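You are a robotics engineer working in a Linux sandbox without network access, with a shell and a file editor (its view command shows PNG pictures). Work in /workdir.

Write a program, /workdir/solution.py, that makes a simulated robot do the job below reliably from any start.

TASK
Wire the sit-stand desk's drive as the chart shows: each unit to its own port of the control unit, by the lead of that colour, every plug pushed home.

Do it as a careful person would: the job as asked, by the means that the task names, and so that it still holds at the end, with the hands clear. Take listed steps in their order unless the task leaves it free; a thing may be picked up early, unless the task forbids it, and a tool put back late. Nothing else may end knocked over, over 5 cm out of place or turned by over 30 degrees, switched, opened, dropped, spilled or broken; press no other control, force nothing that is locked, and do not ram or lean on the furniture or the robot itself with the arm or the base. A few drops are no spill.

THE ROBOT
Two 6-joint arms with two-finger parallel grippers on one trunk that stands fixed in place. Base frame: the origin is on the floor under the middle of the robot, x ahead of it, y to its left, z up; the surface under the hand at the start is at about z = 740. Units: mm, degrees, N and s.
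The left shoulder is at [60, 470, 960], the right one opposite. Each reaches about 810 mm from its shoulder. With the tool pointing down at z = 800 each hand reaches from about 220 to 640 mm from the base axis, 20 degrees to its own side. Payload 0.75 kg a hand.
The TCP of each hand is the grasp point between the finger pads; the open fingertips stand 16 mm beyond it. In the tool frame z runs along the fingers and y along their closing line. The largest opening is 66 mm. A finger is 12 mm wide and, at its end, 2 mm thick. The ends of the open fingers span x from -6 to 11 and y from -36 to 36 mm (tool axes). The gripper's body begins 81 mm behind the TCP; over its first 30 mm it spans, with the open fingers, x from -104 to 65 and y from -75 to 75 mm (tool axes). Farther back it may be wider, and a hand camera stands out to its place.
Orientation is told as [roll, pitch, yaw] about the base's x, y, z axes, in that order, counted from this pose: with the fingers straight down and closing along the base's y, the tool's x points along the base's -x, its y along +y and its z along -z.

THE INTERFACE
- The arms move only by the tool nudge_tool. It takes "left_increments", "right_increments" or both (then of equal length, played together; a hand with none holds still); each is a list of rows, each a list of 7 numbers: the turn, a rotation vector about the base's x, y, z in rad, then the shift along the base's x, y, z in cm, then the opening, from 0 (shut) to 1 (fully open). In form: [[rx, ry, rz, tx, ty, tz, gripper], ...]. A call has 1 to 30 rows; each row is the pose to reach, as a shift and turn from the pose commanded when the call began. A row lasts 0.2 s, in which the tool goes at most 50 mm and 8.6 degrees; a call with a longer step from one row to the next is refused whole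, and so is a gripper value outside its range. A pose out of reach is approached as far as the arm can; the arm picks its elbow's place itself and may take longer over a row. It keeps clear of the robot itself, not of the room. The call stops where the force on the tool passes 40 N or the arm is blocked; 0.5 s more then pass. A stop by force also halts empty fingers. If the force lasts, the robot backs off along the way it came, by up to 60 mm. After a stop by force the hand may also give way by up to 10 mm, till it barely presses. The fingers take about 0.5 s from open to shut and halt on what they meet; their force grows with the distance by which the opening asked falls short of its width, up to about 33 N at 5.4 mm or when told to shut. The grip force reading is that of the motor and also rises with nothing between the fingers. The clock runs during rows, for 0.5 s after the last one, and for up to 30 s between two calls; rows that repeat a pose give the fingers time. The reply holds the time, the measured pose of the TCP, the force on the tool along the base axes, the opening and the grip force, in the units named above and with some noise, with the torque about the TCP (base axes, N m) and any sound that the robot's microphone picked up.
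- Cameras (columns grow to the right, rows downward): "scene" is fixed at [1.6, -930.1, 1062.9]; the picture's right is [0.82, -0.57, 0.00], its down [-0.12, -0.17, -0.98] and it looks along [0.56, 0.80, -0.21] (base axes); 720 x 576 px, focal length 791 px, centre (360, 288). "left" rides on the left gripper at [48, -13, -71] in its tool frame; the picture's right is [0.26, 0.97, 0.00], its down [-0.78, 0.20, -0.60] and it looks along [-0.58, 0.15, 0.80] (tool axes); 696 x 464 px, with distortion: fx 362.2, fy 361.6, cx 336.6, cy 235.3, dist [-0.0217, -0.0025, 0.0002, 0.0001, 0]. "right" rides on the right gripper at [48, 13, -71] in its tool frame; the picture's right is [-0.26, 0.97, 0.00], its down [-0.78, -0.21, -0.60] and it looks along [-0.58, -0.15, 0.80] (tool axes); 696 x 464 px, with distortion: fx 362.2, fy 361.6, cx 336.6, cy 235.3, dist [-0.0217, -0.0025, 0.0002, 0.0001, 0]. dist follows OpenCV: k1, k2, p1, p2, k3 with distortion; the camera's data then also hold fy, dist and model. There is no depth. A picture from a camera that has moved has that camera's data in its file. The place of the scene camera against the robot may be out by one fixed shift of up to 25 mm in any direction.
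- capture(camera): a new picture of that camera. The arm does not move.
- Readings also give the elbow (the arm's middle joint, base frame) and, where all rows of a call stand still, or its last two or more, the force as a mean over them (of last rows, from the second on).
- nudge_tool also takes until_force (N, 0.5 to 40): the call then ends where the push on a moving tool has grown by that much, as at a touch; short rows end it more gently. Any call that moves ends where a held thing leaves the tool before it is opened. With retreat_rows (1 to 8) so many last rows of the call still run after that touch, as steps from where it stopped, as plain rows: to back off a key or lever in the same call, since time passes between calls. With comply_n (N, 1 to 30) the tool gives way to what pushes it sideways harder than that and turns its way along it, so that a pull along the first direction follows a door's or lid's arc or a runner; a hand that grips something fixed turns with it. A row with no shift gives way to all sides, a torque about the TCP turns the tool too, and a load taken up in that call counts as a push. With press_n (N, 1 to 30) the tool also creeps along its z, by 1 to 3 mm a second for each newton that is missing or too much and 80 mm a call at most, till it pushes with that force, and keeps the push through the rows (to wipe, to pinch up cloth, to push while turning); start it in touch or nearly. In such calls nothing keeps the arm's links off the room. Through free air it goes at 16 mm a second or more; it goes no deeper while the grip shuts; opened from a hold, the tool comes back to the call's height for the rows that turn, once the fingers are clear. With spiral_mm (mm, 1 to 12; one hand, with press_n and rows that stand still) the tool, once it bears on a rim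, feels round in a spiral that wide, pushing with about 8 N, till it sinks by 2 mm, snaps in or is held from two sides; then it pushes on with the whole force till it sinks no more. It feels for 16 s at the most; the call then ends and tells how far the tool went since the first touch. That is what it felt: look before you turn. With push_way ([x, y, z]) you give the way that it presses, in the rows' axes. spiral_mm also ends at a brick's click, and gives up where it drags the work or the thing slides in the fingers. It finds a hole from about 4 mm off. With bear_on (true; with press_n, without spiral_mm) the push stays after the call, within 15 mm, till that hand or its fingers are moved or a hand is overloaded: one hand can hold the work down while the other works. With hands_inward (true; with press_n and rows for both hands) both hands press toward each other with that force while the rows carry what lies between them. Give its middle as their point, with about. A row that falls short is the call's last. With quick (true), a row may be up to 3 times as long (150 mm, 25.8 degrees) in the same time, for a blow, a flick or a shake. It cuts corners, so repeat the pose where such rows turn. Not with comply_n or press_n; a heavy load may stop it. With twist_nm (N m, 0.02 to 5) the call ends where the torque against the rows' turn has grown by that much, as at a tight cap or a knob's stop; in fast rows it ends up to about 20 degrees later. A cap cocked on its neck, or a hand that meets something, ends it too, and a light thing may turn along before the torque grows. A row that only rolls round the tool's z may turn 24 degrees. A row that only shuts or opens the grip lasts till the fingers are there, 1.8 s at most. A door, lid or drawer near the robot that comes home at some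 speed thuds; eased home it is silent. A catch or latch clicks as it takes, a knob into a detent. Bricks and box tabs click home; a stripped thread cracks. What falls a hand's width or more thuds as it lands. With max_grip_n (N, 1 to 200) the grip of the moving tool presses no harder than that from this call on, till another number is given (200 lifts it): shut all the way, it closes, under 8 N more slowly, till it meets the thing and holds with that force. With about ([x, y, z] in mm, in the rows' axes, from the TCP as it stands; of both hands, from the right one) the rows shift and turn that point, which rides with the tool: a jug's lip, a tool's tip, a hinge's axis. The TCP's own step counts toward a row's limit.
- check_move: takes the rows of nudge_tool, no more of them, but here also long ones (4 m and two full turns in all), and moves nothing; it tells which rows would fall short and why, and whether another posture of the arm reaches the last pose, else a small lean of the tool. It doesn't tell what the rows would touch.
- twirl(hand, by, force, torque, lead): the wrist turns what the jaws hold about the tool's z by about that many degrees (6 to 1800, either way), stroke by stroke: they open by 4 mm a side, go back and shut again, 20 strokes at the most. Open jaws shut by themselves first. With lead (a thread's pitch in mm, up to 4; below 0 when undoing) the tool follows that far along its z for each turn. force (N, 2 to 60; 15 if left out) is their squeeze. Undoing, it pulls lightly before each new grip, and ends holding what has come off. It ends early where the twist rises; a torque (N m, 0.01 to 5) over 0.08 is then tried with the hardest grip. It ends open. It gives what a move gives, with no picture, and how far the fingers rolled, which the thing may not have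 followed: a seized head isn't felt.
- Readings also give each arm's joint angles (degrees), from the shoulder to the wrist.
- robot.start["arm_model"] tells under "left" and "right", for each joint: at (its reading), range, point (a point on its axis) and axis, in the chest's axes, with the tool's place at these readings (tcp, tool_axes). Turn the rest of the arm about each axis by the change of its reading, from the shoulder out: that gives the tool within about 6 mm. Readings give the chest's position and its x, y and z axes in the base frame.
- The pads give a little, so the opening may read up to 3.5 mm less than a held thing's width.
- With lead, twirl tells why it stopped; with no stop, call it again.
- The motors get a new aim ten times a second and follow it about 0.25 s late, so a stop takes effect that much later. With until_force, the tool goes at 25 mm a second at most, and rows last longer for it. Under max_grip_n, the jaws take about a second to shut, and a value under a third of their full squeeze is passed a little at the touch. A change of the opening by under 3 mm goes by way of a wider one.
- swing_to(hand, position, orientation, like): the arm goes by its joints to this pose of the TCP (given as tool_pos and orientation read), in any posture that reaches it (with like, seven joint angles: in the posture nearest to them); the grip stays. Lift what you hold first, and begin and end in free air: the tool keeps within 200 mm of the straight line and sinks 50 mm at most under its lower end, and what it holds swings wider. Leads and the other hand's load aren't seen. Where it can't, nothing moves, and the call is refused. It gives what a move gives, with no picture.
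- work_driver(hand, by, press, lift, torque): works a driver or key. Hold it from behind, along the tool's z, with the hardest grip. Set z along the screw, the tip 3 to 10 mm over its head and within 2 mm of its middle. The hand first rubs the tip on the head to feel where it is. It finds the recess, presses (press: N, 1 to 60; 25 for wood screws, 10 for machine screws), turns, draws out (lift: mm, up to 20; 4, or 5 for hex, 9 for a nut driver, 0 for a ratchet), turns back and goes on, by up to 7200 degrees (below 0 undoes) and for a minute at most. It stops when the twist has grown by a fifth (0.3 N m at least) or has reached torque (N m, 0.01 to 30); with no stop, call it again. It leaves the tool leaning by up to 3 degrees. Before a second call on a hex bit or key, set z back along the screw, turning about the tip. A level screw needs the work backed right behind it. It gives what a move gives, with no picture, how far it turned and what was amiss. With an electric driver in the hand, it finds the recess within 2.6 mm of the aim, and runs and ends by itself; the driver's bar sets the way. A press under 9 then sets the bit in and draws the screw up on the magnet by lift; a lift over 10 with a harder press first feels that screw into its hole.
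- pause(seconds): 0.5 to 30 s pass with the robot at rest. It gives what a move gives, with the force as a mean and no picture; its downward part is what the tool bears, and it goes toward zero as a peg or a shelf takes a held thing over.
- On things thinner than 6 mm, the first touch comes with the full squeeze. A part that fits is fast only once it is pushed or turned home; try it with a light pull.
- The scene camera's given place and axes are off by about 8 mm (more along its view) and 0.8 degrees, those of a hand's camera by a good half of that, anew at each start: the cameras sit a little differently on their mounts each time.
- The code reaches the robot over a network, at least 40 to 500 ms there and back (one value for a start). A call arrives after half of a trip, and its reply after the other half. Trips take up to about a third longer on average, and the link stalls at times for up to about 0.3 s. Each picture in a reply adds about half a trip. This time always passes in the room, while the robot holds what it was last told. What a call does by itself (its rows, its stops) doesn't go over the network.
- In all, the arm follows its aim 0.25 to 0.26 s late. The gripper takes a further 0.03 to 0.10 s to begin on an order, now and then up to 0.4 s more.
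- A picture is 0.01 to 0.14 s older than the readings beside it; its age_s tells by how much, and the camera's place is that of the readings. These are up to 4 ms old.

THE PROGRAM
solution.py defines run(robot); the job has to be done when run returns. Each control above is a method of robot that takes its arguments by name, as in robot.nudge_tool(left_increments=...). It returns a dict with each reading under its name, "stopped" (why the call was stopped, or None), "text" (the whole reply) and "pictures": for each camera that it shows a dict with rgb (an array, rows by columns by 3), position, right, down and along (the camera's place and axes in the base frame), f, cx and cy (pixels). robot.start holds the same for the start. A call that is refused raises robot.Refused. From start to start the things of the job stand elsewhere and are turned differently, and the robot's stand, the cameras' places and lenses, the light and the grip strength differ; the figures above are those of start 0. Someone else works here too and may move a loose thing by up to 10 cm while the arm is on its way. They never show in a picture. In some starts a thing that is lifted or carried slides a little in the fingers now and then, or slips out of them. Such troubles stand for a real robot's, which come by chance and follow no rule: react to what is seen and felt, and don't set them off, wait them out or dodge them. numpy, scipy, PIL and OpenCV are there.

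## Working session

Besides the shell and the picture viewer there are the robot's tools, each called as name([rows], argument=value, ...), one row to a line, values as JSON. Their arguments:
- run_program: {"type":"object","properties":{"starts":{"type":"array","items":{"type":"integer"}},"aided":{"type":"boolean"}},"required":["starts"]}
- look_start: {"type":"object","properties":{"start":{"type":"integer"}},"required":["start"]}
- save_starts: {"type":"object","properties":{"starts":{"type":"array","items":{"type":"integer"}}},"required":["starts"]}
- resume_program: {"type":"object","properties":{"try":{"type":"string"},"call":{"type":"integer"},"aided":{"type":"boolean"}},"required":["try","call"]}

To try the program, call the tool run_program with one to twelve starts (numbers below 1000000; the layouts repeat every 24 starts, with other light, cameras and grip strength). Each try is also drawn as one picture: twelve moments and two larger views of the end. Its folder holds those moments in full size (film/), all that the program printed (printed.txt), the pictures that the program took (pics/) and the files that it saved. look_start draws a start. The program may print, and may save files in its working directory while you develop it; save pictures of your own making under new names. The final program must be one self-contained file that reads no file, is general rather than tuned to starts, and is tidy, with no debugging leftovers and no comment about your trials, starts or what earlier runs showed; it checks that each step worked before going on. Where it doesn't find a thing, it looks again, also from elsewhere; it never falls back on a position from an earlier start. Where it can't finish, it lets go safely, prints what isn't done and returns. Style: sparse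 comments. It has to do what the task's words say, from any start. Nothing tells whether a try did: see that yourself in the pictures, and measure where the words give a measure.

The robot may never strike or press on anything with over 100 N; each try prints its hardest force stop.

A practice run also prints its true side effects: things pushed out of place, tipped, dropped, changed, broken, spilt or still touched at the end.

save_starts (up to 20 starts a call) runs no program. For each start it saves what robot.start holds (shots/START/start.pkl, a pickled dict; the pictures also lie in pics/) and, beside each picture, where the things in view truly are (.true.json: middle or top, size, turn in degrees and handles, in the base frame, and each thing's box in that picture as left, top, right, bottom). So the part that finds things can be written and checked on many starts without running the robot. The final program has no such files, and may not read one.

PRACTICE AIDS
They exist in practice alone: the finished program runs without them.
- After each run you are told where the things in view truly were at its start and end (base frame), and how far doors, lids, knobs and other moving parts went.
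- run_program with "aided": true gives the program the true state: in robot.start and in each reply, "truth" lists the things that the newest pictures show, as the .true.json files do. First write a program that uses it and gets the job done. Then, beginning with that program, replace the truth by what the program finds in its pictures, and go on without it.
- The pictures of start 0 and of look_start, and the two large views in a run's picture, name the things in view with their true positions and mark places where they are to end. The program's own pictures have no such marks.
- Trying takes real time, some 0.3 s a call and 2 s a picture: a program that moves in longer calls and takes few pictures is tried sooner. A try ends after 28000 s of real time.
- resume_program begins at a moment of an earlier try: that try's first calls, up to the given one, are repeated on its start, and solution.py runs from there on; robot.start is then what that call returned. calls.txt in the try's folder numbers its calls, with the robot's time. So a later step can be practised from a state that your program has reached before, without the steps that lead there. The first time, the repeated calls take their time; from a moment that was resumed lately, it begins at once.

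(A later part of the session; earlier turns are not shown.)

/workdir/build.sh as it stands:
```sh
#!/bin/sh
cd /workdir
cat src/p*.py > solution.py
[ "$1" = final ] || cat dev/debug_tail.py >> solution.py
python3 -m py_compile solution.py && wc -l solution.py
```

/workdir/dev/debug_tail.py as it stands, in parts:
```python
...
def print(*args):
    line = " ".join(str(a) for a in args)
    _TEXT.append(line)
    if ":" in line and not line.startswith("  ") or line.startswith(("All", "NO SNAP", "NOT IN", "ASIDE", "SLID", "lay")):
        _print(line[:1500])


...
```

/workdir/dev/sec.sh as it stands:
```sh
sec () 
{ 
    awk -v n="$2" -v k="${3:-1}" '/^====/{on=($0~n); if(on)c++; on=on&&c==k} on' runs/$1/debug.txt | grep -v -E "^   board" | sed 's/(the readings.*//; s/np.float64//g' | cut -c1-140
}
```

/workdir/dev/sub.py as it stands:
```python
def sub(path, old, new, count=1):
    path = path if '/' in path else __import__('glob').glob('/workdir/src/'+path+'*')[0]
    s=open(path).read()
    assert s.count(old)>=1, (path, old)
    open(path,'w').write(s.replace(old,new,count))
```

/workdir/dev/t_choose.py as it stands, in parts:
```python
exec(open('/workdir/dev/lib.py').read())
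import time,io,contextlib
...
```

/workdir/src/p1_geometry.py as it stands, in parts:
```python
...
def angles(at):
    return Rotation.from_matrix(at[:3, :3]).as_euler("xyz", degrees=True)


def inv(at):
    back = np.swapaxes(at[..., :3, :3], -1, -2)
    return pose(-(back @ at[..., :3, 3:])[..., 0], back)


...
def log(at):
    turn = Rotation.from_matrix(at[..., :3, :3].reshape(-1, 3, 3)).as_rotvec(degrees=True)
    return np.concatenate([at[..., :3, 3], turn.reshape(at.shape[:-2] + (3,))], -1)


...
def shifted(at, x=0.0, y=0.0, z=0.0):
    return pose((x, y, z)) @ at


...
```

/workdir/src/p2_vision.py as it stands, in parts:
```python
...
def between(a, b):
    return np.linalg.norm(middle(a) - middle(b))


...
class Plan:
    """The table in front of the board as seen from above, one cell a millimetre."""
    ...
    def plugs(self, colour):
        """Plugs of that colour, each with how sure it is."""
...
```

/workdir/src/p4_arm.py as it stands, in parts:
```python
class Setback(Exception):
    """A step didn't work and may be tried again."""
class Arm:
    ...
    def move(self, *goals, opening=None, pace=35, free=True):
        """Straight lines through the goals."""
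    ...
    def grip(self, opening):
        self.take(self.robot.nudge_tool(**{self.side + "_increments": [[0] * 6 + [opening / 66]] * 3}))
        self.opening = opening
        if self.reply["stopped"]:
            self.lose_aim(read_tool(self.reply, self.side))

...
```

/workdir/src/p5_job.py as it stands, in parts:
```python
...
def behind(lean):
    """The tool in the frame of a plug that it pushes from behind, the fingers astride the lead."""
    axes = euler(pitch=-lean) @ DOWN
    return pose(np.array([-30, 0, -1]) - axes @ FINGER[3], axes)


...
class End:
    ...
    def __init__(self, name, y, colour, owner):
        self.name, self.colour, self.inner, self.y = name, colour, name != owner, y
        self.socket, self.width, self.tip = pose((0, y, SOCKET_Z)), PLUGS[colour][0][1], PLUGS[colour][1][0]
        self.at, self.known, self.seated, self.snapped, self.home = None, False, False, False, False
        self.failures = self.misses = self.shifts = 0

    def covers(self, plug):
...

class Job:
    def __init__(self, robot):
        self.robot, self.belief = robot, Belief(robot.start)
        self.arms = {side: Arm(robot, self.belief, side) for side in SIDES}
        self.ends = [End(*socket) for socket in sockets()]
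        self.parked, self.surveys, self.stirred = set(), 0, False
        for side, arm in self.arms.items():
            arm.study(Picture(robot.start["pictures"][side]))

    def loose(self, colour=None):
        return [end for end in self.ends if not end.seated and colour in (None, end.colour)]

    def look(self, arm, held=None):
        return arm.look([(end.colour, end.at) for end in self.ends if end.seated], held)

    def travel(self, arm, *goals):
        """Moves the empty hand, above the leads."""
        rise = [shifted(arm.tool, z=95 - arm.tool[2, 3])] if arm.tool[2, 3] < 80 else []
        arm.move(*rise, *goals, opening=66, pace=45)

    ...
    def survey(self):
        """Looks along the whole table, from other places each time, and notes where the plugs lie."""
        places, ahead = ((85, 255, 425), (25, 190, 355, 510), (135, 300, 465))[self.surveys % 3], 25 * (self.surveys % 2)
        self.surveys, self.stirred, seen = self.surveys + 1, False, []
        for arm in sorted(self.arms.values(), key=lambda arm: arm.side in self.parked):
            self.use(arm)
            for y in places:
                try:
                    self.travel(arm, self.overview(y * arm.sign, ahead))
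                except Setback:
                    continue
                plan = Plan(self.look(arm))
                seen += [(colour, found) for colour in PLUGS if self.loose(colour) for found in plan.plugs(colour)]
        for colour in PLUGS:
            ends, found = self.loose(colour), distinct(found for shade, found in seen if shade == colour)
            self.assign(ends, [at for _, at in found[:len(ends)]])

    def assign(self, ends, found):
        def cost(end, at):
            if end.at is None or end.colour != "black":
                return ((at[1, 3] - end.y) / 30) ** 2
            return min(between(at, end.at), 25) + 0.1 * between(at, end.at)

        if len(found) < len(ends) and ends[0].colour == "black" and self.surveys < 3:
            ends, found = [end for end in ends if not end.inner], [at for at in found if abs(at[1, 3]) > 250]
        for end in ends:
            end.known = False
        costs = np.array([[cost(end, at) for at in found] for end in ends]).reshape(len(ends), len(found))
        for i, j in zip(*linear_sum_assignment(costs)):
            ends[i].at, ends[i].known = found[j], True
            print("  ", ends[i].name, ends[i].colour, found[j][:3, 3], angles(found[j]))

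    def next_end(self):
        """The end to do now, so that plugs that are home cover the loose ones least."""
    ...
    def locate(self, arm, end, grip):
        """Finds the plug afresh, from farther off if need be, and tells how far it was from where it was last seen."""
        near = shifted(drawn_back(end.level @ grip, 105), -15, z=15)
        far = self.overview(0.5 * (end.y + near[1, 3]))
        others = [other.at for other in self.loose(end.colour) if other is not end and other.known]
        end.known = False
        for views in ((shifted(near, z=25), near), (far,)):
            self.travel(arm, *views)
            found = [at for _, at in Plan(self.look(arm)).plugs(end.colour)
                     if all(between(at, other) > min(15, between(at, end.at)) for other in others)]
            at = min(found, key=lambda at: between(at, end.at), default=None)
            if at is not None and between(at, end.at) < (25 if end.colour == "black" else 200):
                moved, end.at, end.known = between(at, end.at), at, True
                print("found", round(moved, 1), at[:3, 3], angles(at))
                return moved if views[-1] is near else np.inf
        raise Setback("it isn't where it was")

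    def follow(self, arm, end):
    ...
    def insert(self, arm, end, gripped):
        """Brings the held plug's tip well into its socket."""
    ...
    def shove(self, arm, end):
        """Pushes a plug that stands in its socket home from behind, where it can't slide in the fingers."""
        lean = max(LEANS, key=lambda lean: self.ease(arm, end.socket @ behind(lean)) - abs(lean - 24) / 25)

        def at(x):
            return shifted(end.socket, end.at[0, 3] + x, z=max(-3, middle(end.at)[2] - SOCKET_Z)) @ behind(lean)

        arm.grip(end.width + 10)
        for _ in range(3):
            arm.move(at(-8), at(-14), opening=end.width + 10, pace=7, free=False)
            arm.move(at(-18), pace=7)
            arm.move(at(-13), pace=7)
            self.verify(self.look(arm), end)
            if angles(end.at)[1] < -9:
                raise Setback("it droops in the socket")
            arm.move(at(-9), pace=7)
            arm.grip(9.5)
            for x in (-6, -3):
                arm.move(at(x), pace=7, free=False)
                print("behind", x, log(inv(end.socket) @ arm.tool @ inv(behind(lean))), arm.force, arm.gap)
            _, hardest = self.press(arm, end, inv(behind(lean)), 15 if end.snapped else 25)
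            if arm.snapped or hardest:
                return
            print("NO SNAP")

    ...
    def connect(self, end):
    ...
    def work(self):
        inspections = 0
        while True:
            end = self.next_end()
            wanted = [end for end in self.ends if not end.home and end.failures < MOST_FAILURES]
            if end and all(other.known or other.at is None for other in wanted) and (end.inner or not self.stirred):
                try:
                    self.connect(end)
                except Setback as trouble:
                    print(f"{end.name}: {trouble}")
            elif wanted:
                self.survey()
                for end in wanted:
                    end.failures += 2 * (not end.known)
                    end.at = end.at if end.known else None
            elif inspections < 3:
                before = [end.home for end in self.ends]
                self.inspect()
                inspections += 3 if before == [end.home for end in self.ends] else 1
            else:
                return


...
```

View /tmp/a.png

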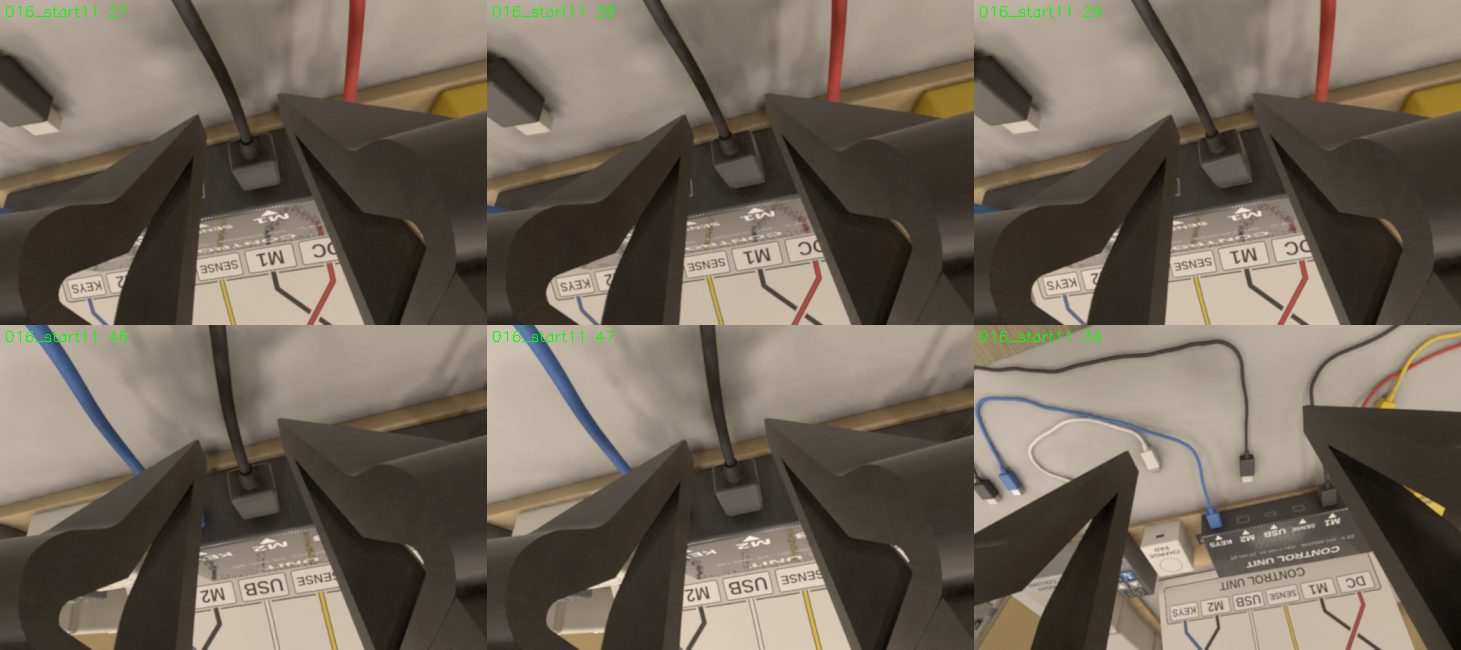

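```bash
cd /workdir && cp -r src /tmp/src_016 && cat > /tmp/e1.py <<'EOF'
import sys; sys.path.insert(0,'/workdir/dev')
from sub import sub
sub('p5','''        self.failures = self.misses = self.shifts = 0
''','''        self.failures = self.misses = self.shifts = self.unseen = 0
''')
sub('p5','''        if len(found) < len(ends) and ends[0].colour == "black" and self.surveys < 3:
''','''        if len(found) < len(ends) and all(end.colour == "black" and end.at is None for end in ends if end.inner) and self.surveys < 3:
''')
sub('p5','''        others = [other.at for other in self.loose(end.colour) if other is not end and other.known]
        end.known = False
        for views in ((shifted(near, z=25), near), (far,)):
            self.travel(arm, *views)
            found = [at for _, at in Plan(self.look(arm)).plugs(end.colour)
                     if all(between(at, other) > min(15, between(at, end.at)) for other in others)]
            at = min(found, key=lambda at: between(at, end.at), default=None)
            if at is not None and between(at, end.at) < (25 if end.colour == "black" else 200):
                moved, end.at, end.known = between(at, end.at), at, True
                print("found", round(moved, 1), at[:3, 3], angles(at))
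                return moved if views[-1] is near else np.inf
        raise Setback("it isn't where it was")
''','''        kin = [end] + [other for other in self.loose(end.colour) if other is not end and other.known]
        end.known = False
        for views, limit in (((shifted(near, z=25), near), 25 if end.colour == "black" else 200), ((far,), 200)):
            self.travel(arm, *views)
            found = [at for _, at in Plan(self.look(arm)).plugs(end.colour)]
            for other, at in pair_up(kin, found):
                if other is end and between(at, end.at) < limit:
                    moved, end.at, end.known = between(at, end.at), at, True
                    print("found", round(moved, 1), at[:3, 3], angles(at))
                    return moved
        raise Setback("it isn't where it was")
''')
sub('p5','''    def assign(self, ends, found):
        def cost(end, at):
            if end.at is None or end.colour != "black":
                return ((at[1, 3] - end.y) / 30) ** 2
            return min(between(at, end.at), 25) + 0.1 * between(at, end.at)

        if len(found) < len(ends) and all(end.colour == "black" and end.at is None for end in ends if end.inner) and self.surveys < 3:
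            ends, found = [end for end in ends if not end.inner], [at for at in found if abs(at[1, 3]) > 250]
        for end in ends:
            end.known = False
        costs = np.array([[cost(end, at) for at in found] for end in ends]).reshape(len(ends), len(found))
        for i, j in zip(*linear_sum_assignment(costs)):
            ends[i].at, ends[i].known = found[j], True
            print("  ", ends[i].name, ends[i].colour, found[j][:3, 3], angles(found[j]))

''','')
sub('p5','''            self.assign(ends, [at for _, at in found[:len(ends)]])
''','''            for end in ends:
                end.known, end.unseen = False, end.unseen + 1
            if colour == "black" and len(found) < len(ends) and ends[0].at is None and self.surveys < 3:
                continue
            for end, at in pair_up(ends, [at for _, at in found[:len(ends)]], afresh=colour != "black"):
                end.at, end.known, end.unseen = at, True, 0
                print("  ", end.name, end.colour, at[:3, 3], angles(at))
''')
sub('p5','''class Job:
''','''def pair_up(ends, found, afresh=False):
    """Tells which plug is which end: by where each was last seen, or else by their order along the table."""
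    def cost(end, at):
        if afresh or end.at is None:
            return ((at[1, 3] - end.y) / 30) ** 2
        return min(between(at, end.at), 25) + 0.1 * between(at, end.at)

    costs = np.array([[cost(end, at) for at in found] for end in ends]).reshape(len(ends), len(found))
    return [(ends[i], found[j]) for i, j in zip(*linear_sum_assignment(costs))]


class Job:
''')
sub('p5','''            if end and all(other.known or other.at is None for other in wanted) and (end.inner or not self.stirred):
''','''            if end and all(other.known or other.unseen > 2 for other in wanted) and (end.inner or not self.stirred):
''')
sub('p5','''                    end.failures += 2 * (not end.known)
                    end.at = end.at if end.known else None
''','''                    end.failures += 2 * (end.unseen > 2)
''')
sub('p5','''            arm.move(at(-9), pace=7)
            arm.grip(9.5)
            for x in (-6, -3):
                arm.move(at(x), pace=7, free=False)
                print("behind", x, log(inv(end.socket) @ arm.tool @ inv(behind(lean))), arm.force, arm.gap)
''','''            for x in (-8, -4):
                arm.move(at(x), pace=7)
            arm.grip(9.5)
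            arm.move(at(-2), pace=7, free=False)
            print("behind", log(inv(end.socket) @ arm.tool @ inv(behind(lean))), arm.force, arm.gap)
''')
EOF
python3 /tmp/e1.py && ./build.sh && grep -n "def approach" -A18 src/p5_job.py
```

```text
1497 solution.py
369:    def approach(self, end):
370-        """Brings the best arm above the plug."""
371-        arm, moved = None, np.inf
372-        for _ in range(5):
373-            chosen, grip, whole = self.choose(end)
374-            if chosen is arm and moved < 12:
375-                print("====", end.name, end.colour, arm.side, round(-angles(grip[:3, :3] @ DOWN)[1]), whole, end.seated, grip[:3, 3])
376-                return arm, grip, whole
377-            arm = chosen
378-            self.use(arm)
379-            if end.seated:
380-                self.travel(arm, drawn_back(end.level @ grip, 90))
381-            moved = 0 if end.seated else self.locate(arm, end, grip)
382-        raise Setback("it doesn't lie still")
383-
384-    def carry(self, arm, end, grip, held, whole):
385-        try:
386-            arm.move(shifted(arm.tool, 0.3 * min(0, -70 - end.at[0, 3]), z=10), pace=6)
387-            if whole:
```

```bash
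cd /workdir && cat > /tmp/e2.py <<'EOF'
import sys; sys.path.insert(0,'/workdir/dev')
from sub import sub
sub('p5','''        self.parked, self.surveys, self.stirred = set(), 0, False
''','''        self.parked, self.surveys, self.sightings, self.stirred = set(), 0, [], False
''')
sub('p5','''        self.surveys, self.stirred, seen = self.surveys + 1, False, []
''','''        self.surveys, self.stirred = self.surveys + 1, False
''')
sub('p5','''                seen += [(colour''','''                self.sightings += [(colour''')
sub('p5','''for shade, found in seen if''','''for shade, found in self.sightings if''')
sub('p5','''if other is not end and other.known]
        end.known = False''','''if other is not end and other.at is not None]
        end.known = False''')
sub('p5','''    def connect(self, end):
''','''    def connect(self, end):
        self.sightings = []
''')
EOF
python3 /tmp/e2.py && ./build.sh && sed -n '/def survey/,/def next_end/p' src/p5_job.py; grep -h "^found" runs/01[3-6]_*/debug.txt | awk '$2>20' | wc -l;  grep -h "^found" runs/01[3-6]_*/debug.txt | wc -l; grep -B3 -A1 -E "^found ([2-9][0-9]|1[0-9][0-9])\." runs/016_*/debug.txt | grep -E "found|====" | cut -c1-120
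```

```text
1498 solution.py
    def survey(self):
        """Looks along the whole table, from other places each time, and notes where the plugs lie."""
        places, ahead = ((85, 255, 425), (25, 190, 355, 510), (135, 300, 465))[self.surveys % 3], 25 * (self.surveys % 2)
        self.surveys, self.stirred = self.surveys + 1, False
        for arm in sorted(self.arms.values(), key=lambda arm: arm.side in self.parked):
            self.use(arm)
            for y in places:
                try:
                    self.travel(arm, self.overview(y * arm.sign, ahead))
                except Setback:
                    continue
                plan = Plan(self.look(arm))
                self.sightings += [(colour, found) for colour in PLUGS if self.loose(colour) for found in plan.plugs(colour)]
        for colour in PLUGS:
            ends, found = self.loose(colour), distinct(found for shade, found in self.sightings if shade == colour)
            for end in ends:
                end.known, end.unseen = False, end.unseen + 1
            if colour == "black" and len(found) < len(ends) and ends[0].at is None and self.surveys < 3:
                continue
            for end, at in pair_up(ends, [at for _, at in found[:len(ends)]], afresh=colour != "black"):
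                end.at, end.known, end.unseen = at, True, 0
                print("  ", end.name, end.colour, at[:3, 3], angles(at))

    def next_end(self):
22
253
runs/016_start11/debug.txt:found 30.2 [-36.72 -95.08   5.18] [ 0.53 -0.9  -8.68]
```

run_program(starts=[13,14,15,16,17,18,19,20])

```text
start 13: the program ran to its end; ended at 1328 s after 1091 calls; force stops 1, the hardest at 40 N; side effects: none; picture: runs/017_start13/film.png
truly, at the start (base frame, mm): motor lead middle [239.0, 105.0, 743.0]; motor lead plug middle [356.0, 311.0, 748.0], turned -86.0 degrees; motor lead plug middle [374.0, -77.0, 748.0], turned -87.0 degrees; red lead middle [232.0, 75.0, 742.0]; red lead plug middle [296.0, 239.0, 746.0], turned -72.0 degrees; red lead plug middle [363.0, -33.0, 746.0], turned -76.0 degrees; yellow lead middle [343.0, 146.0, 743.0]; yellow lead plug middle [404.0, 239.0, 746.0], turned -83.0 degrees; yellow lead plug middle [424.0, 70.0, 746.0], turned -83.0 degrees; motor lead middle [235.0, -338.0, 727.0]; motor lead plug middle [359.0, -536.0, 748.0], turned -94.0 degrees; motor lead plug middle [366.0, -146.0, 748.0], turned -88.0 degrees; blue lead middle [305.0, -368.0, 743.0]; blue lead plug middle [427.0, -489.0, 746.0], turned -80.0 degrees; blue lead plug middle [380.0, -213.0, 746.0], turned -81.0 degrees; white lead middle [322.0, -328.0, 745.0]
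truly, at the end (base frame, mm): motor lead middle [338.0, 118.0, 754.0]; motor lead plug middle [471.0, 275.0, 782.0], turned -90.0 degrees; motor lead plug middle [471.0, -55.0, 782.0], turned -89.0 degrees; red lead middle [357.0, 71.0, 759.0]; red lead plug middle [471.0, 165.0, 782.0], turned -90.0 degrees; red lead plug middle [470.0, -15.0, 782.0], turned -89.0 degrees; yellow lead middle [389.0, -14.0, 761.0]; yellow lead plug middle [445.0, 83.0, 747.0], turned -80.0 degrees; yellow lead plug middle [472.0, -95.0, 782.0], turned -89.0 degrees; motor lead middle [331.0, -337.0, 755.0]; motor lead plug middle [471.0, -505.0, 783.0], turned -89.0 degrees; motor lead plug middle [471.0, -175.0, 782.0], turned -90.0 degrees; blue lead middle [360.0, -299.0, 759.0]; blue lead plug middle [472.0, -395.0, 783.0], turned -90.0 degrees; blue lead plug middle [472.0, -215.0, 782.0], turned -91.0 degrees; white lead middle [400.0, -220.0, 776.0]
SLID
SLID
SLID
SLID
NOT IN
SLID
SLID
NOT IN
SLID
SLID
NOT IN
SLID
SLID
SLID
NOT IN
SLID
NOT IN
NOT IN
lay [-100.  -390.     6.8]
right column: it won't go in
SLID
NOT IN
SLID
NO SNAP
NO SNAP
NO SNAP
bump sensor: the fingers missed it
SLID
bump sensor: the fingers missed it
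bump sensor: the fingers missed it
SLID
NO SNAP
NO SNAP
NO SNAP
bump sensor: the fingers missed it
bump sensor: the fingers missed it
Not plugged in: bump sensor.

start 14: the program ran to its end; ended at 842 s after 642 calls; force stops 0; side effects: none; picture: runs/017_start14/film.png
truly, at the start (base frame, mm): motor lead middle [319.0, 67.0, 743.0]; motor lead plug middle [494.0, 227.0, 748.0], turned -100.0 degrees; motor lead plug middle [401.0, -152.0, 748.0], turned -104.0 degrees; red lead middle [369.0, 45.0, 743.0]; red lead plug middle [418.0, 204.0, 746.0], turned -74.0 degrees; red lead plug middle [510.0, -55.0, 746.0], turned -71.0 degrees; yellow lead middle [363.0, 88.0, 745.0]; yellow lead plug middle [460.0, 122.0, 746.0], turned -126.0 degrees; yellow lead plug middle [395.0, -16.0, 747.0], turned -114.0 degrees; motor lead middle [351.0, -442.0, 743.0]; motor lead plug middle [460.0, -648.0, 748.0], turned -96.0 degrees; motor lead plug middle [497.0, -260.0, 748.0], turned -94.0 degrees; blue lead middle [295.0, -396.0, 745.0]; blue lead plug middle [388.0, -540.0, 747.0], turned -94.0 degrees; blue lead plug middle [406.0, -268.0, 747.0], turned -96.0 degrees; white lead middle [350.0, -393.0, 745.0]
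truly, at the end (base frame, mm): motor lead middle [381.0, 61.0, 754.0]; motor lead plug middle [521.0, 225.0, 783.0], turned -90.0 degrees; motor lead plug middle [521.0, -105.0, 783.0], turned -90.0 degrees; red lead middle [409.0, 22.0, 759.0]; red lead plug middle [520.0, 115.0, 783.0], turned -90.0 degrees; red lead plug middle [520.0, -65.0, 782.0], turned -89.0 degrees; yellow lead middle [451.0, -61.0, 776.0]; yellow lead plug middle [523.0, 25.0, 782.0], turned -90.0 degrees; yellow lead plug middle [522.0, -145.0, 782.0], turned -89.0 degrees; motor lead middle [426.0, -402.0, 764.0]; motor lead plug middle [520.0, -555.0, 783.0], turned -89.0 degrees; blue lead middle [409.0, -355.0, 760.0]; blue lead plug middle [522.0, -445.0, 782.0], turned -89.0 degrees; blue lead plug middle [522.0, -264.0, 782.0], turned -91.0 degrees; white lead middle [450.0, -270.0, 776.0]; white lead plug middle [520.0, -355.0, 783.0], turned -90.0 degrees
SLID
SLID
SLID
All twelve plugs are home.

start 15: the program ran to its end; ended at 1173 s after 941 calls; force stops 0; side effects: none; picture: runs/017_start15/film.png
truly, at the start (base frame, mm): motor lead middle [304.0, 248.0, 743.0]; motor lead plug middle [450.0, 429.0, 748.0], turned -96.0 degrees; motor lead plug middle [412.0, 41.0, 748.0], turned -96.0 degrees; red lead middle [373.0, 216.0, 743.0]; red lead plug middle [462.0, 363.0, 746.0], turned -86.0 degrees; red lead plug middle [482.0, 84.0, 746.0], turned -86.0 degrees; yellow lead middle [391.0, 239.0, 743.0]; yellow lead plug middle [472.0, 316.0, 746.0], turned -97.0 degrees; yellow lead plug middle [453.0, 147.0, 746.0], turned -97.0 degrees; motor lead middle [338.0, -263.0, 743.0]; motor lead plug middle [458.0, -460.0, 748.0], turned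 -93.0 degrees; motor lead plug middle [471.0, -69.0, 748.0], turned -92.0 degrees; blue lead middle [359.0, -242.0, 743.0]; blue lead plug middle [449.0, -395.0, 746.0], turned -97.0 degrees; blue lead plug middle [468.0, -116.0, 746.0], turned -99.0 degrees; white lead middle [336.0, -181.0, 746.0]
truly, at the end (base frame, mm): motor lead middle [381.0, 213.0, 755.0]; motor lead plug middle [521.0, 375.0, 783.0], turned -90.0 degrees; motor lead plug middle [521.0, 45.0, 783.0], turned -90.0 degrees; red lead middle [408.0, 175.0, 760.0]; red lead plug middle [520.0, 265.0, 783.0], turned -90.0 degrees; red lead plug middle [521.0, 85.0, 782.0], turned -91.0 degrees; yellow lead middle [450.0, 90.0, 777.0]; yellow lead plug middle [522.0, 175.0, 783.0], turned -89.0 degrees; yellow lead plug middle [522.0, 5.0, 782.0], turned -91.0 degrees; motor lead middle [382.0, -251.0, 753.0]; motor lead plug middle [521.0, -405.0, 783.0], turned -89.0 degrees; motor lead plug middle [521.0, -76.0, 782.0], turned -87.0 degrees; blue lead middle [408.0, -203.0, 759.0]; blue lead plug middle [521.0, -295.0, 783.0], turned -90.0 degrees; blue lead plug middle [522.0, -115.0, 782.0], turned -90.0 degrees; white lead middle [441.0, -123.0, 767.0]
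ASIDE USB
lay [-100.  -165.     5.3]
SLID
SLID
NO SNAP
NO SNAP
NO SNAP
USB: the fingers missed it
USB: the fingers missed it
USB: the fingers missed it
USB: the fingers missed it
lay [-100.  -150.     5.3]
NO SNAP
NO SNAP
NO SNAP
Not plugged in: USB.

start 16: the program ran to its end; ended at 844 s after 642 calls; force stops 0; side effects: none; picture: runs/017_start16/film.png
truly, at the start (base frame, mm): motor lead middle [354.0, 122.0, 743.0]; motor lead plug middle [453.0, 266.0, 748.0], turned -93.0 degrees; motor lead plug middle [432.0, -124.0, 748.0], turned -93.0 degrees; red lead middle [220.0, 30.0, 739.0]; red lead plug middle [299.0, 182.0, 746.0], turned -82.0 degrees; red lead plug middle [337.0, -96.0, 747.0], turned -82.0 degrees; yellow lead middle [311.0, 111.0, 743.0]; yellow lead plug middle [411.0, 161.0, 746.0], turned -113.0 degrees; yellow lead plug middle [343.0, 4.0, 746.0], turned -113.0 degrees; motor lead middle [276.0, -384.0, 743.0]; motor lead plug middle [357.0, -603.0, 748.0], turned -108.0 degrees; motor lead plug middle [443.0, -224.0, 748.0], turned -105.0 degrees; blue lead middle [252.0, -325.0, 745.0]; blue lead plug middle [391.0, -429.0, 747.0], turned -73.0 degrees; blue lead plug middle [307.0, -162.0, 746.0], turned -72.0 degrees; white lead middle [352.0, -421.0, 743.0]
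truly, at the end (base frame, mm): motor lead middle [380.0, 120.0, 754.0]; motor lead plug middle [471.0, 226.0, 781.0], turned -91.0 degrees; motor lead plug middle [471.0, -105.0, 783.0], turned -90.0 degrees; red lead middle [359.0, 27.0, 758.0]; red lead plug middle [470.0, 116.0, 781.0], turned -92.0 degrees; red lead plug middle [471.0, -65.0, 782.0], turned -90.0 degrees; yellow lead middle [400.0, -58.0, 774.0]; yellow lead plug middle [472.0, 25.0, 781.0], turned -90.0 degrees; yellow lead plug middle [472.0, -144.0, 782.0], turned -92.0 degrees; motor lead middle [331.0, -386.0, 755.0]; motor lead plug middle [471.0, -555.0, 783.0], turned -90.0 degrees; motor lead plug middle [471.0, -224.0, 783.0], turned -91.0 degrees; blue lead middle [358.0, -351.0, 760.0]; blue lead plug middle [472.0, -445.0, 783.0], turned -90.0 degrees; blue lead plug middle [472.0, -264.0, 782.0], turned -91.0 degrees; white lead middle [399.0, -270.0, 780.0]
SLID
SLID
NOT IN
SLID
SLID
SLID
SLID
NOT IN
SLID
All twelve plugs are home.

start 17: the program ran to its end; ended at 1041 s after 766 calls; force stops 0; side effects: none; picture: runs/017_start17/film.png
truly, at the start (base frame, mm): motor lead middle [265.0, 112.0, 726.0]; motor lead plug middle [420.0, 285.0, 748.0], turned -95.0 degrees; motor lead plug middle [361.0, -99.0, 749.0], turned -100.0 degrees; red lead middle [391.0, 135.0, 743.0]; red lead plug middle [508.0, 261.0, 746.0], turned -98.0 degrees; red lead plug middle [471.0, -17.0, 746.0], turned -97.0 degrees; yellow lead middle [336.0, 50.0, 744.0]; yellow lead plug middle [426.0, 116.0, 747.0], turned -103.0 degrees; yellow lead plug middle [386.0, -48.0, 746.0], turned -102.0 degrees; motor lead middle [313.0, -370.0, 743.0]; motor lead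 plug middle [433.0, -565.0, 748.0], turned -93.0 degrees; motor lead plug middle [440.0, -175.0, 748.0], turned -92.0 degrees; blue lead middle [296.0, -373.0, 743.0]; blue lead plug middle [429.0, -478.0, 746.0], turned -75.0 degrees; blue lead plug middle [361.0, -207.0, 746.0], turned -70.0 degrees; white lead middle [385.0, -302.0, 743.0]
truly, at the end (base frame, mm): motor lead middle [381.0, 108.0, 755.0]; motor lead plug middle [521.0, 275.0, 783.0], turned -90.0 degrees; motor lead plug middle [521.0, -55.0, 783.0], turned -90.0 degrees; red lead middle [407.0, 73.0, 760.0]; red lead plug middle [520.0, 165.0, 783.0], turned -90.0 degrees; red lead plug middle [519.0, -15.0, 782.0], turned -90.0 degrees; yellow lead middle [451.0, -11.0, 777.0]; yellow lead plug middle [522.0, 75.0, 783.0], turned -90.0 degrees; yellow lead plug middle [522.0, -96.0, 782.0], turned -89.0 degrees; motor lead middle [394.0, -341.0, 754.0]; motor lead plug middle [521.0, -505.0, 782.0], turned -90.0 degrees; motor lead plug middle [521.0, -175.0, 782.0], turned -91.0 degrees; blue lead middle [412.0, -287.0, 760.0]; blue lead plug middle [522.0, -395.0, 782.0], turned -91.0 degrees; blue lead plug middle [521.0, -214.0, 782.0], turned -94.0 degrees; white lead middle [451.0, -220.0, 775.0]
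SLID
NOT IN
ASIDE USB
lay [-100.  -150.     5.3]
ASIDE SENSE
lay [-100.   150.     5.3]
SLID
SLID
SLID
NOT IN
All twelve plugs are home.

start 18: the program ran to its end; ended at 1074 s after 665 calls; force stops 0; side effects: none; picture: runs/017_start18/film.png
truly, at the start (base frame, mm): motor lead middle [292.0, 78.0, 742.0]; motor lead plug middle [409.0, 280.0, 748.0], turned -87.0 degrees; motor lead plug middle [430.0, -110.0, 748.0], turned -87.0 degrees; red lead middle [361.0, 83.0, 744.0]; red lead plug middle [457.0, 226.0, 746.0], turned -88.0 degrees; red lead plug middle [466.0, -52.0, 746.0], turned -87.0 degrees; yellow lead middle [353.0, 79.0, 744.0]; yellow lead plug middle [420.0, 165.0, 747.0], turned -88.0 degrees; yellow lead plug middle [432.0, 9.0, 746.0], turned -78.0 degrees; motor lead middle [377.0, -351.0, 743.0]; motor lead plug middle [507.0, -543.0, 748.0], turned -89.0 degrees; motor lead plug middle [502.0, -153.0, 748.0], turned -91.0 degrees; blue lead middle [307.0, -323.0, 743.0]; blue lead plug middle [427.0, -455.0, 746.0], turned -87.0 degrees; blue lead plug middle [391.0, -175.0, 747.0], turned -85.0 degrees; white lead middle [428.0, -343.0, 743.0]
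truly, at the end (base frame, mm): motor lead middle [381.0, 67.0, 754.0]; motor lead plug middle [521.0, 225.0, 783.0], turned -90.0 degrees; motor lead plug middle [521.0, -105.0, 782.0], turned -90.0 degrees; red lead middle [438.0, 4.0, 768.0]; red lead plug middle [521.0, 115.0, 782.0], turned -90.0 degrees; red lead plug middle [520.0, -66.0, 782.0], turned -88.0 degrees; yellow lead middle [451.0, -59.0, 774.0]; yellow lead plug middle [522.0, 25.0, 782.0], turned -90.0 degrees; yellow lead plug middle [522.0, -145.0, 782.0], turned -90.0 degrees; motor lead middle [392.0, -377.0, 754.0]; motor lead plug middle [521.0, -555.0, 783.0], turned -90.0 degrees; motor lead plug middle [521.0, -225.0, 782.0], turned -91.0 degrees; blue lead middle [407.0, -354.0, 759.0]; blue lead plug middle [522.0, -445.0, 783.0], turned -90.0 degrees; blue lead plug middle [522.0, -265.0, 782.0], turned -90.0 degrees; white lead middle [450.0, -270.0, 777.0]
ASIDE USB
lay [-100.  -150.     5.3]
SLID
NOT IN
SLID
All twelve plugs are home.

start 19: the program ran to its end; ended at 1381 s after 864 calls; force stops 0; side effects: none; picture: runs/017_start19/film.png
truly, at the start (base frame, mm): motor lead middle [247.0, 9.0, 711.0]; motor lead plug middle [310.0, 233.0, 749.0], turned -69.0 degrees; motor lead plug middle [416.0, -145.0, 748.0], turned -79.0 degrees; red lead middle [360.0, 34.0, 743.0]; red lead plug middle [398.0, 201.0, 746.0], turned -67.0 degrees; red lead plug middle [505.0, -58.0, 746.0], turned -67.0 degrees; yellow lead middle [430.0, 121.0, 743.0]; yellow lead plug middle [497.0, 211.0, 746.0], turned -86.0 degrees; yellow lead plug middle [507.0, 41.0, 746.0], turned -86.0 degrees; motor lead middle [307.0, -419.0, 743.0]; motor lead plug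 middle [453.0, -601.0, 748.0], turned -84.0 degrees; motor lead plug middle [416.0, -213.0, 748.0], turned -85.0 degrees; blue lead middle [352.0, -393.0, 743.0]; blue lead plug middle [448.0, -536.0, 746.0], turned -92.0 degrees; blue lead plug middle [458.0, -256.0, 746.0], turned -92.0 degrees; white lead middle [410.0, -355.0, 743.0]
truly, at the end (base frame, mm): motor lead middle [383.0, 58.0, 754.0]; motor lead plug middle [521.0, 225.0, 783.0], turned -90.0 degrees; motor lead plug middle [521.0, -105.0, 783.0], turned -89.0 degrees; red lead middle [409.0, 24.0, 759.0]; red lead plug middle [520.0, 115.0, 782.0], turned -90.0 degrees; red lead plug middle [521.0, -65.0, 782.0], turned -90.0 degrees; yellow lead middle [451.0, -60.0, 775.0]; yellow lead plug middle [522.0, 25.0, 782.0], turned -90.0 degrees; yellow lead plug middle [522.0, -144.0, 782.0], turned -91.0 degrees; motor lead middle [381.0, -391.0, 754.0]; motor lead plug middle [521.0, -555.0, 783.0], turned -90.0 degrees; motor lead plug middle [521.0, -225.0, 782.0], turned -90.0 degrees; blue lead middle [411.0, -345.0, 760.0]; blue lead plug middle [522.0, -445.0, 783.0], turned -90.0 degrees; blue lead plug middle [522.0, -264.0, 782.0], turned -93.0 degrees; white lead middle [451.0, -268.0, 776.0]
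ASIDE USB
lay [-100.  -150.     5.3]
SLID
SLID
SLID
SLID
NO SNAP
NO SNAP
NO SNAP
NO SNAP
NO SNAP
NO SNAP
SLID
NO SNAP
NO SNAP
NO SNAP
All twelve plugs are home.

start 20: the program ran to its end; ended at 1322 s after 957 calls; force stops 0; side effects: none; picture: runs/017_start20/film.png
truly, at the start (base frame, mm): motor lead middle [294.0, 91.0, 743.0]; motor lead plug middle [390.0, 303.0, 748.0], turned -81.0 degrees; motor lead plug middle [453.0, -82.0, 748.0], turned -83.0 degrees; red lead middle [335.0, 46.0, 743.0]; red lead plug middle [483.0, 132.0, 746.0], turned -117.0 degrees; red lead plug middle [366.0, -122.0, 746.0], turned -112.0 degrees; yellow lead middle [359.0, 120.0, 744.0]; yellow lead plug middle [422.0, 211.0, 746.0], turned -85.0 degrees; yellow lead plug middle [439.0, 40.0, 746.0], turned -87.0 degrees; motor lead middle [292.0, -371.0, 742.0]; motor lead plug middle [431.0, -558.0, 748.0], turned -87.0 degrees; motor lead plug middle [408.0, -169.0, 748.0], turned -87.0 degrees; blue lead middle [302.0, -367.0, 743.0]; blue lead plug middle [418.0, -495.0, 746.0], turned -84.0 degrees; blue lead plug middle [388.0, -217.0, 746.0], turned -84.0 degrees; white lead middle [416.0, -303.0, 743.0]
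truly, at the end (base frame, mm): motor lead middle [390.0, 110.0, 754.0]; motor lead plug middle [521.0, 275.0, 782.0], turned -91.0 degrees; motor lead plug middle [521.0, -55.0, 782.0], turned -90.0 degrees; red lead middle [407.0, 78.0, 759.0]; red lead plug middle [521.0, 165.0, 782.0], turned -90.0 degrees; red lead plug middle [521.0, -15.0, 782.0], turned -90.0 degrees; yellow lead middle [472.0, -5.0, 785.0]; yellow lead plug middle [522.0, 76.0, 782.0], turned -91.0 degrees; yellow lead plug middle [522.0, -95.0, 782.0], turned -92.0 degrees; motor lead middle [381.0, -342.0, 755.0]; motor lead plug middle [521.0, -505.0, 783.0], turned -90.0 degrees; motor lead plug middle [521.0, -175.0, 783.0], turned -90.0 degrees; blue lead middle [410.0, -297.0, 760.0]; blue lead plug middle [522.0, -395.0, 783.0], turned -91.0 degrees; blue lead plug middle [522.0, -214.0, 782.0], turned -92.0 degrees; white lead middle [450.0, -220.0, 779.0]
NO SNAP
DC: it droops in the socket
DC: it droops in the socket
ASIDE USB
lay [-100.  -150.     5.3]
NOT IN
NOT IN
SLID
ASIDE bump sensor
lay [-100.   155.     5.3]
SLID
DC: the fingers missed it
DC: the fingers missed it
lay [-100.   100.     5.3]
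All twelve plugs are home.
```

```bash
cd /workdir && . dev/sec.sh && grep -nE "^====|ASIDE|^lay|NOT IN|NO SNAP|SLID|^[A-Za-z0-9 ]+: |^seat|!!|^gap|^found" runs/017_start13/debug.txt | cut -c1-130 | sed -n '/==== bump/,$p' | head -64
```

```text
477:==== bump sensor yellow left 15 True False [-13.83   0.    12.13]
480:gap 15.7 offset [-1.97 -1.26  5.67 -0.32  0.04 -0.1 ]
492:NOT IN
497:SLID
516:seat bump sensor False [0.48 0.55 0.58 0.58] 0.36 79 [-4.38 -1.16  0.05  1.12 -0.43  7.13]
528:NO SNAP
530:seat bump sensor False [0.36 0.41 0.44 0.4 ] 0.23 79 [-4.27 -1.67  0.06  1.   -0.49 10.  ]
552:NO SNAP
554:seat bump sensor False [0.49 0.52 0.52 0.51] 0.3 79 [-1.87 -0.88  0.15  1.2   0.18  6.19]
568:NO SNAP
570:seat bump sensor False [0.39 0.46 0.33 0.35] 0.3 66 [-1.62 -0.4   0.23  0.93  0.75  3.99]
571:==== bump sensor yellow left 15 True True [-13.83   0.    12.13]
573:gap 0.0 offset [-0.37 -0.28  0.32 -0.16 -0.06 -0.24]
574:bump sensor: the fingers missed it
576:found 5.1 [-123.5  -235.03    5.44] [ -0.94   0.15 -54.12]
577:==== charge pad white right 15 True False [-13.83   0.    12.13]
580:gap 15.9 offset [-0.01 -0.85 -0.06 -0.18  0.18  0.06]
583:SLID
597:seat charge pad False [0.94 1.09 1.12 1.05] 0.77 80 [-4.45  0.2   0.2   0.01 -0.12 -0.57]
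604:   !! 907 1091.2 ['heard: snap']
607:seat charge pad True [1.23 1.04 0.78 0.95] 0.75 81 [-0.03  0.07 -0.07  0.21  0.07 -0.37]
608:==== bump sensor yellow left 15 True True [-13.83   0.    15.33]
610:gap 0.0 offset [-0.53  0.04  0.59  0.19 -0.18  0.21]
611:bump sensor: the fingers missed it
621:found 0.9 [-16.15 193.81   5.09] [-1.29  0.04  6.04]
622:==== bump sensor yellow left 15 False False [-32.83   0.    12.13]
625:gap 15.5 offset [ 1.94 -0.51  5.71 -0.23 -0.25  0.1 ]
626:bump sensor: the fingers missed it
628:found 1.6 [-15.66 195.73   5.24] [-1.19 -0.37  7.2 ]
629:==== bump sensor yellow left 15 True False [-13.83   0.    15.33]
632:gap 15.8 offset [-0.83 -1.03  2.59 -0.32  0.01 -0.16]
637:SLID
645:seat bump sensor False [0.37 0.36 0.38 0.41] 0.42 79 [-5.71 -1.58  0.48  0.49  8.45  8.84]
649:NO SNAP
651:seat bump sensor False [0.46 0.4  0.43 0.43] 0.33 80 [-0.06 -0.74 -0.28  0.84 -0.29  8.52]
671:NO SNAP
673:seat bump sensor False [0.46 0.42 0.44 0.45] 0.34 80 [-0.07 -0.75 -0.29  0.69 -0.27  8.44]
690:NO SNAP
692:seat bump sensor False [0.38 0.33 0.18 0.26] 0.18 83 [-0.49  0.49 -0.35 -0.12 -0.71 -0.99]
693:==== bump sensor yellow left 15 True True [-13.83   0.    12.13]
695:gap 0.0 offset [ 0.19  0.28 -0.06 -0.07 -0.1   0.23]
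696:bump sensor: the fingers missed it
697:==== bump sensor yellow left 15 True True [-13.83   0.    15.33]
699:gap 0.0 offset [-1.2  -0.47 -0.07 -0.05 -0.07  0.12]
700:bump sensor: the fingers missed it
702:seat left column True [1.21 1.04 0.72 0.85] 0.9 84 [-0.01  0.17 -0.22  0.24 -0.45  0.14]
704:seat power supply True [1.19 1.08 0.69 0.85] 0.88 79 [-0.16  0.32 -0.18 -0.38 -0.45 -0.35]
706:seat M1 True [0.82 0.66 0.48 0.55] 0.66 84 [-0.03 -0.48 -0.11 -1.99  0.1   1.2 ]
707:seat DC True [1.14 1.01 0.63 0.6 ] 0.77 81 [-0.02 -0.17 -0.09 -2.25 -0.13  0.93]
708:seat SENSE True [1.2  1.1  0.77 0.88] 0.71 79 [-0.02 -0.36  0.02  0.6  -0.08  1.97]
710:seat USB True [1.19 1.05 0.76 0.85] 0.65 73 [-0.05  0.38  0.16 -0.92 -0.07 -0.6 ]
711:seat KEYS True [1.17 1.03 0.65 0.63] 0.81 79 [ 0.09  0.1  -0.07 -0.2   0.1  -0.85]
712:seat M2 True [0.77 0.68 0.48 0.48] 0.7 84 [ 0.03 -0.27 -0.02 -1.85 -0.1  -0.09]
714:seat charge pad True [1.22 1.06 0.72 0.86] 0.81 74 [-0.01  0.19  0.01 -0.08  0.44 -0.52]
715:seat keypad True [1.11 0.97 0.6  0.64] 0.78 79 [ 0.14 -0.08 -0.02 -0.06  0.72  0.63]
717:seat right column True [1.14 1.01 0.71 0.72] 0.7 84 [ 0.03 -0.31 -0.15 -2.14  0.13  0.78]
718:Not plugged in: bump sensor.
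```

```bash
cd /workdir && . dev/sec.sh && sec 017_start13 "bump sensor" 1 | head -90
```

```text
==== bump sensor yellow left 15 True False [-13.83   0.    12.13]
   [pic 90] call 720 left
follow 0.71 [-0.1   0.89  1.14  0.23 -1.68 -0.24]
gap 15.7 offset [-1.97 -1.26  5.67 -0.32  0.04 -0.1 ]
   [pic 91] call 730 left
check 0.34 [-0.55  0.08 -0.07  0.06 -0.42 -0.11] 0.44 [-5.42  1.83  4.81 -0.13 -4.12  0.41]
   [pic 92] call 735 left
check 0.29 [-0.56 -0.01 -0.04  0.05 -0.47 -0.14] 0.45 [-5.76  1.74  4.64 -0.12 -0.17  0.27]
-8 [-20.99   0.19  -0.6   -0.11   0.06  -0.07] [-11.4  11.5   3.8]
-5 [-16.9   -0.53   0.21  -0.09   0.06  -0.14] [-11.8  12.3   1.4]
-2 [-12.89   0.56   0.61  -0.05   0.06  -0.11] [-11.2  12.4   2.2]
push 0.0 [-12.33   0.48   0.19   0.13  -0.04  -0.17] [-11.5  11.2   3.8]
push 3.5 [-11.79  -0.11   0.14   0.03   0.04  -0.08] [-15.5  11.9   3. ]
push 7.0 [-11.55  -0.43   0.17  -0.06   0.24   0.21] [-23.2  14.9   1.7]
NOT IN
   [pic 93] call 748 left
check 0.24 [-0.52  0.04 -0.11  0.07 -0.4  -0.11] 0.42 [-6.71  1.67  5.55 -0.13  0.51  0.97]
   [pic 94] call 753 left
check 0.28 [-0.54  0.04 -0.06  0.04 -0.45 -0.15] 0.58 [ 9.89  0.27 -1.38 -0.08 25.76  0.23]
SLID
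-8 [-19.83  -0.84  -0.07  -0.1    0.26   0.18] [ 2.7 -2.7  3.4]
-5 [-16.91  -0.31  -0.84   0.39   0.07  -0.24] [-5.9  9.5  4.9]
-2 [-14.2   -1.08  -0.87  -0.14  -0.12  -0.3 ] [-5.7  5.7  4.6]
push 0.0 [-11.98   0.18  -0.8   -0.29  -0.11  -0.12] [-5.   7.3  4.7]
push 0.0 [-10.16   0.77  -0.18  -0.13  -0.13  -0.19] [-7.1  9.   4.3]
push 0.0 [-8.05  0.95  0.18 -0.12 -0.23 -0.19] [-6.9  9.8  4.9]
push 0.0 [-5.95  0.67  0.5  -0.11 -0.23 -0.17] [-7.8  9.1  4.8]
push 0.0 [-4.06  0.62  0.18 -0.16 -0.22 -0.22] [-7.4  9.7  4.5]
push 0.0 [-2.35  0.64  0.48 -0.15 -0.22 -0.22] [-7.3 10.   5. ]
push 0.0 [-0.75  0.36  0.69 -0.13 -0.21 -0.2 ] [-7.6  8.9  5.1]
push 0.0 [ 1.15  0.55  0.19 -0.12 -0.2  -0.2 ] [-7.5  8.8  4.1]
push 0.0 [ 1.13 -0.2  -0.16 -0.12 -0.12 -0.19] [-9.5 10.5  4.4]
push 3.5 [ 1.54 -0.5  -0.36 -0.2   0.06  0.06] [-11.    9.2   4.3]
push 7.0 [ 1.83 -0.43 -0.26 -0.36  0.05  0.24] [-15.8   7.1   3.5]
push 10.5 [ 2.04 -0.43 -0.25 -0.28  0.06  0.2 ] [-20.2   5.6   3.8]
push 10.5 [ 3.47 -1.96  0.77 -0.25 -0.03 -0.39] [-16.1   4.3   0.4]
push 10.5 [ 4.09 -1.48 -0.03  0.08 -0.02 -0.62] [-15.5   2.9   3. ]
   [pic 95] call 776 left
seat bump sensor False [0.48 0.55 0.58 0.58] 0.36 79 [-4.38 -1.16  0.05  1.12 -0.43  7.13]
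behind [-6.36 -0.05 -0.25  0.03  0.03 -0.07] [-5.9  6.6  4.2] 9.9
push 0.0 [-4.49 -0.59 -0.37 -0.05  0.04 -0.1 ] [-10.1  10.6   3.4]
push 0.0 [-2.2  -0.09 -0.78 -0.03  0.04 -0.09] [-10.2  10.5   3. ]
push 0.0 [ 0.63  0.56  0.04  0.07  0.04 -0.03] [-9.5 12.   3.3]
push 0.0 [ 3.14 -0.29  0.59  0.   -0.04 -0.06] [-9.2 11.7  3.1]
push 0.0 [ 3.43 -0.29  0.59  0.   -0.05 -0.06] [-9.  10.3  3.4]
push 0.0 [ 3.63 -0.39  0.7   0.   -0.05 -0.06] [-7.8  9.8  2.4]
push 0.0 [ 3.73 -0.59  0.6   0.   -0.05 -0.05] [-6.3  8.2  3.1]
push 0.0 [ 3.83 -0.68  0.61 -0.   -0.06 -0.05] [-6.9  8.8  2.4]
push 0.0 [ 3.93 -0.78  0.61  0.   -0.06 -0.05] [-6.5  7.9  2.2]
push 0.0 [ 4.02 -0.78  0.61 -0.   -0.06 -0.05] [-6.4  6.8  2.5]
NO SNAP
   [pic 96] call 795 left
seat bump sensor False [0.36 0.41 0.44 0.4 ] 0.23 79 [-4.27 -1.67  0.06  1.   -0.49 10.  ]
behind [-6.9   0.12 -0.51  0.2   0.24  0.16] [-9.3 11.6  3.1] 9.3
push 0.0 [-5.72  0.92 -1.28  0.3   0.34  0.11] [-9.9 11.3  3.8]
push 0.0 [-3.81  0.89 -1.42  0.3   0.25  0.11] [-8.2 11.   2.7]
push 0.0 [-2.13  0.37 -0.53  0.23  0.24  0.08] [-10.1  12.    3.1]
push 0.0 [-0.56 -0.37 -0.63  0.15  0.24  0.05] [-9.7 11.4  3.6]
push 0.0 [ 1.17  0.47 -0.53  0.25  0.25  0.1 ] [-9.1  9.9  1.4]
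push 0.0 [ 2.44  0.03 -0.64  0.17  0.25  0.07] [-9.4 12.2  2.9]
push 0.0 [ 2.54 -0.07 -0.54  0.17  0.24  0.07] [-9.9 11.1  2. ]
push 0.0 [ 2.97  0.1  -0.48  0.18  0.17  0.06] [-6.4  6.8  3.2]
push 0.0 [ 2.86 -0.2  -0.38  0.17  0.16  0.06] [-5.9  6.2  3.4]
push 0.0 [ 2.96 -0.29 -0.37  0.17  0.16  0.06] [-5.5  5.6  2.5]
push 0.0 [ 3.06 -0.3  -0.37  0.17  0.16  0.07] [-5.6  6.2  2.1]
push 0.0 [ 3.16 -0.39 -0.47  0.17  0.16  0.07] [-5.2  4.6  2.5]
push 0.0 [ 3.26 -0.39 -0.47  0.17  0.16  0.07] [-4.6  4.6  2.4]
push 0.0 [ 3.36 -0.34 -0.57  0.16  0.16  0.16] [-4.3  5.   3.2]
push 0.0 [ 3.36 -0.34 -0.57  0.16  0.16  0.16] [-4.6  4.6  2.2]
push 0.0 [ 3.36 -0.34 -0.77  0.16  0.17  0.16] [-3.7  4.4  2.7]
push 0.0 [ 3.36 -0.34 -0.77  0.16  0.17  0.16] [-3.1  4.7  2. ]
push 0.0 [ 3.46 -0.34 -0.87  0.16  0.17  0.16] [-4.3  3.6  1.9]
push 0.0 [ 3.46 -0.34 -0.97  0.16  0.17  0.16] [-2.7  3.7  1.5]
push 0.0 [ 3.46 -0.34 -0.97  0.16  0.17  0.16] [-2.7  3.5  2.2]
NO SNAP
   [pic 97] call 824 left
seat bump sensor False [0.49 0.52 0.52 0.51] 0.3 79 [-1.87 -0.88  0.15  1.2   0.18  6.19]
behind [-6.81 -0.35 -0.02  0.11  0.05 -0.02] [-9.9 11.3  3.7] 8.6
push 0.0 [-4.63 -0.19  0.15  0.04  0.06 -0.05] [-7.2 10.1  3.1]
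push 0.0 [-2.25  0.01 -0.36  0.04  0.06 -0.04] [-10.6  11.5   2.9]
push 0.0 [-0.16 -0.2  -0.86  0.06  0.06 -0.03] [-9.4 10.8  2.6]
push 0.0 [ 2.25 -0.18  0.04  0.07  0.06 -0.01] [-10.   12.7   3.4]
push 0.0 [ 3.24 -0.67  0.06  0.07  0.05  0.  ] [-9.9 11.8  2.7]
push 0.0 [ 3.46 -0.7   0.12  0.07 -0.02 -0.01] [-9.  10.2  3.2]
push 0.0 [ 3.56 -0.8   0.22  0.07 -0.03 -0.01] [-7.9  9.7  2.7]
push 0.0 [ 3.76 -0.9   0.22  0.07 -0.03 -0.  ] [-8.   8.7  1.8]
push 0.0 [ 3.76 -0.9   0.22  0.07 -0.03 -0.  ] [-6.7  8.   2.8]
push 0.0 [ 3.85 -0.98  0.21 -0.01 -0.03  0.05] [-6.9  7.9  2.8]
push 0.0 [ 3.95 -0.99  0.11 -0.01 -0.03  0.05] [-6.4  6.6  2.8]
push 0.0 [ 4.05 -0.98  0.11 -0.01 -0.03  0.06] [-5.5  6.6  2.6]
```

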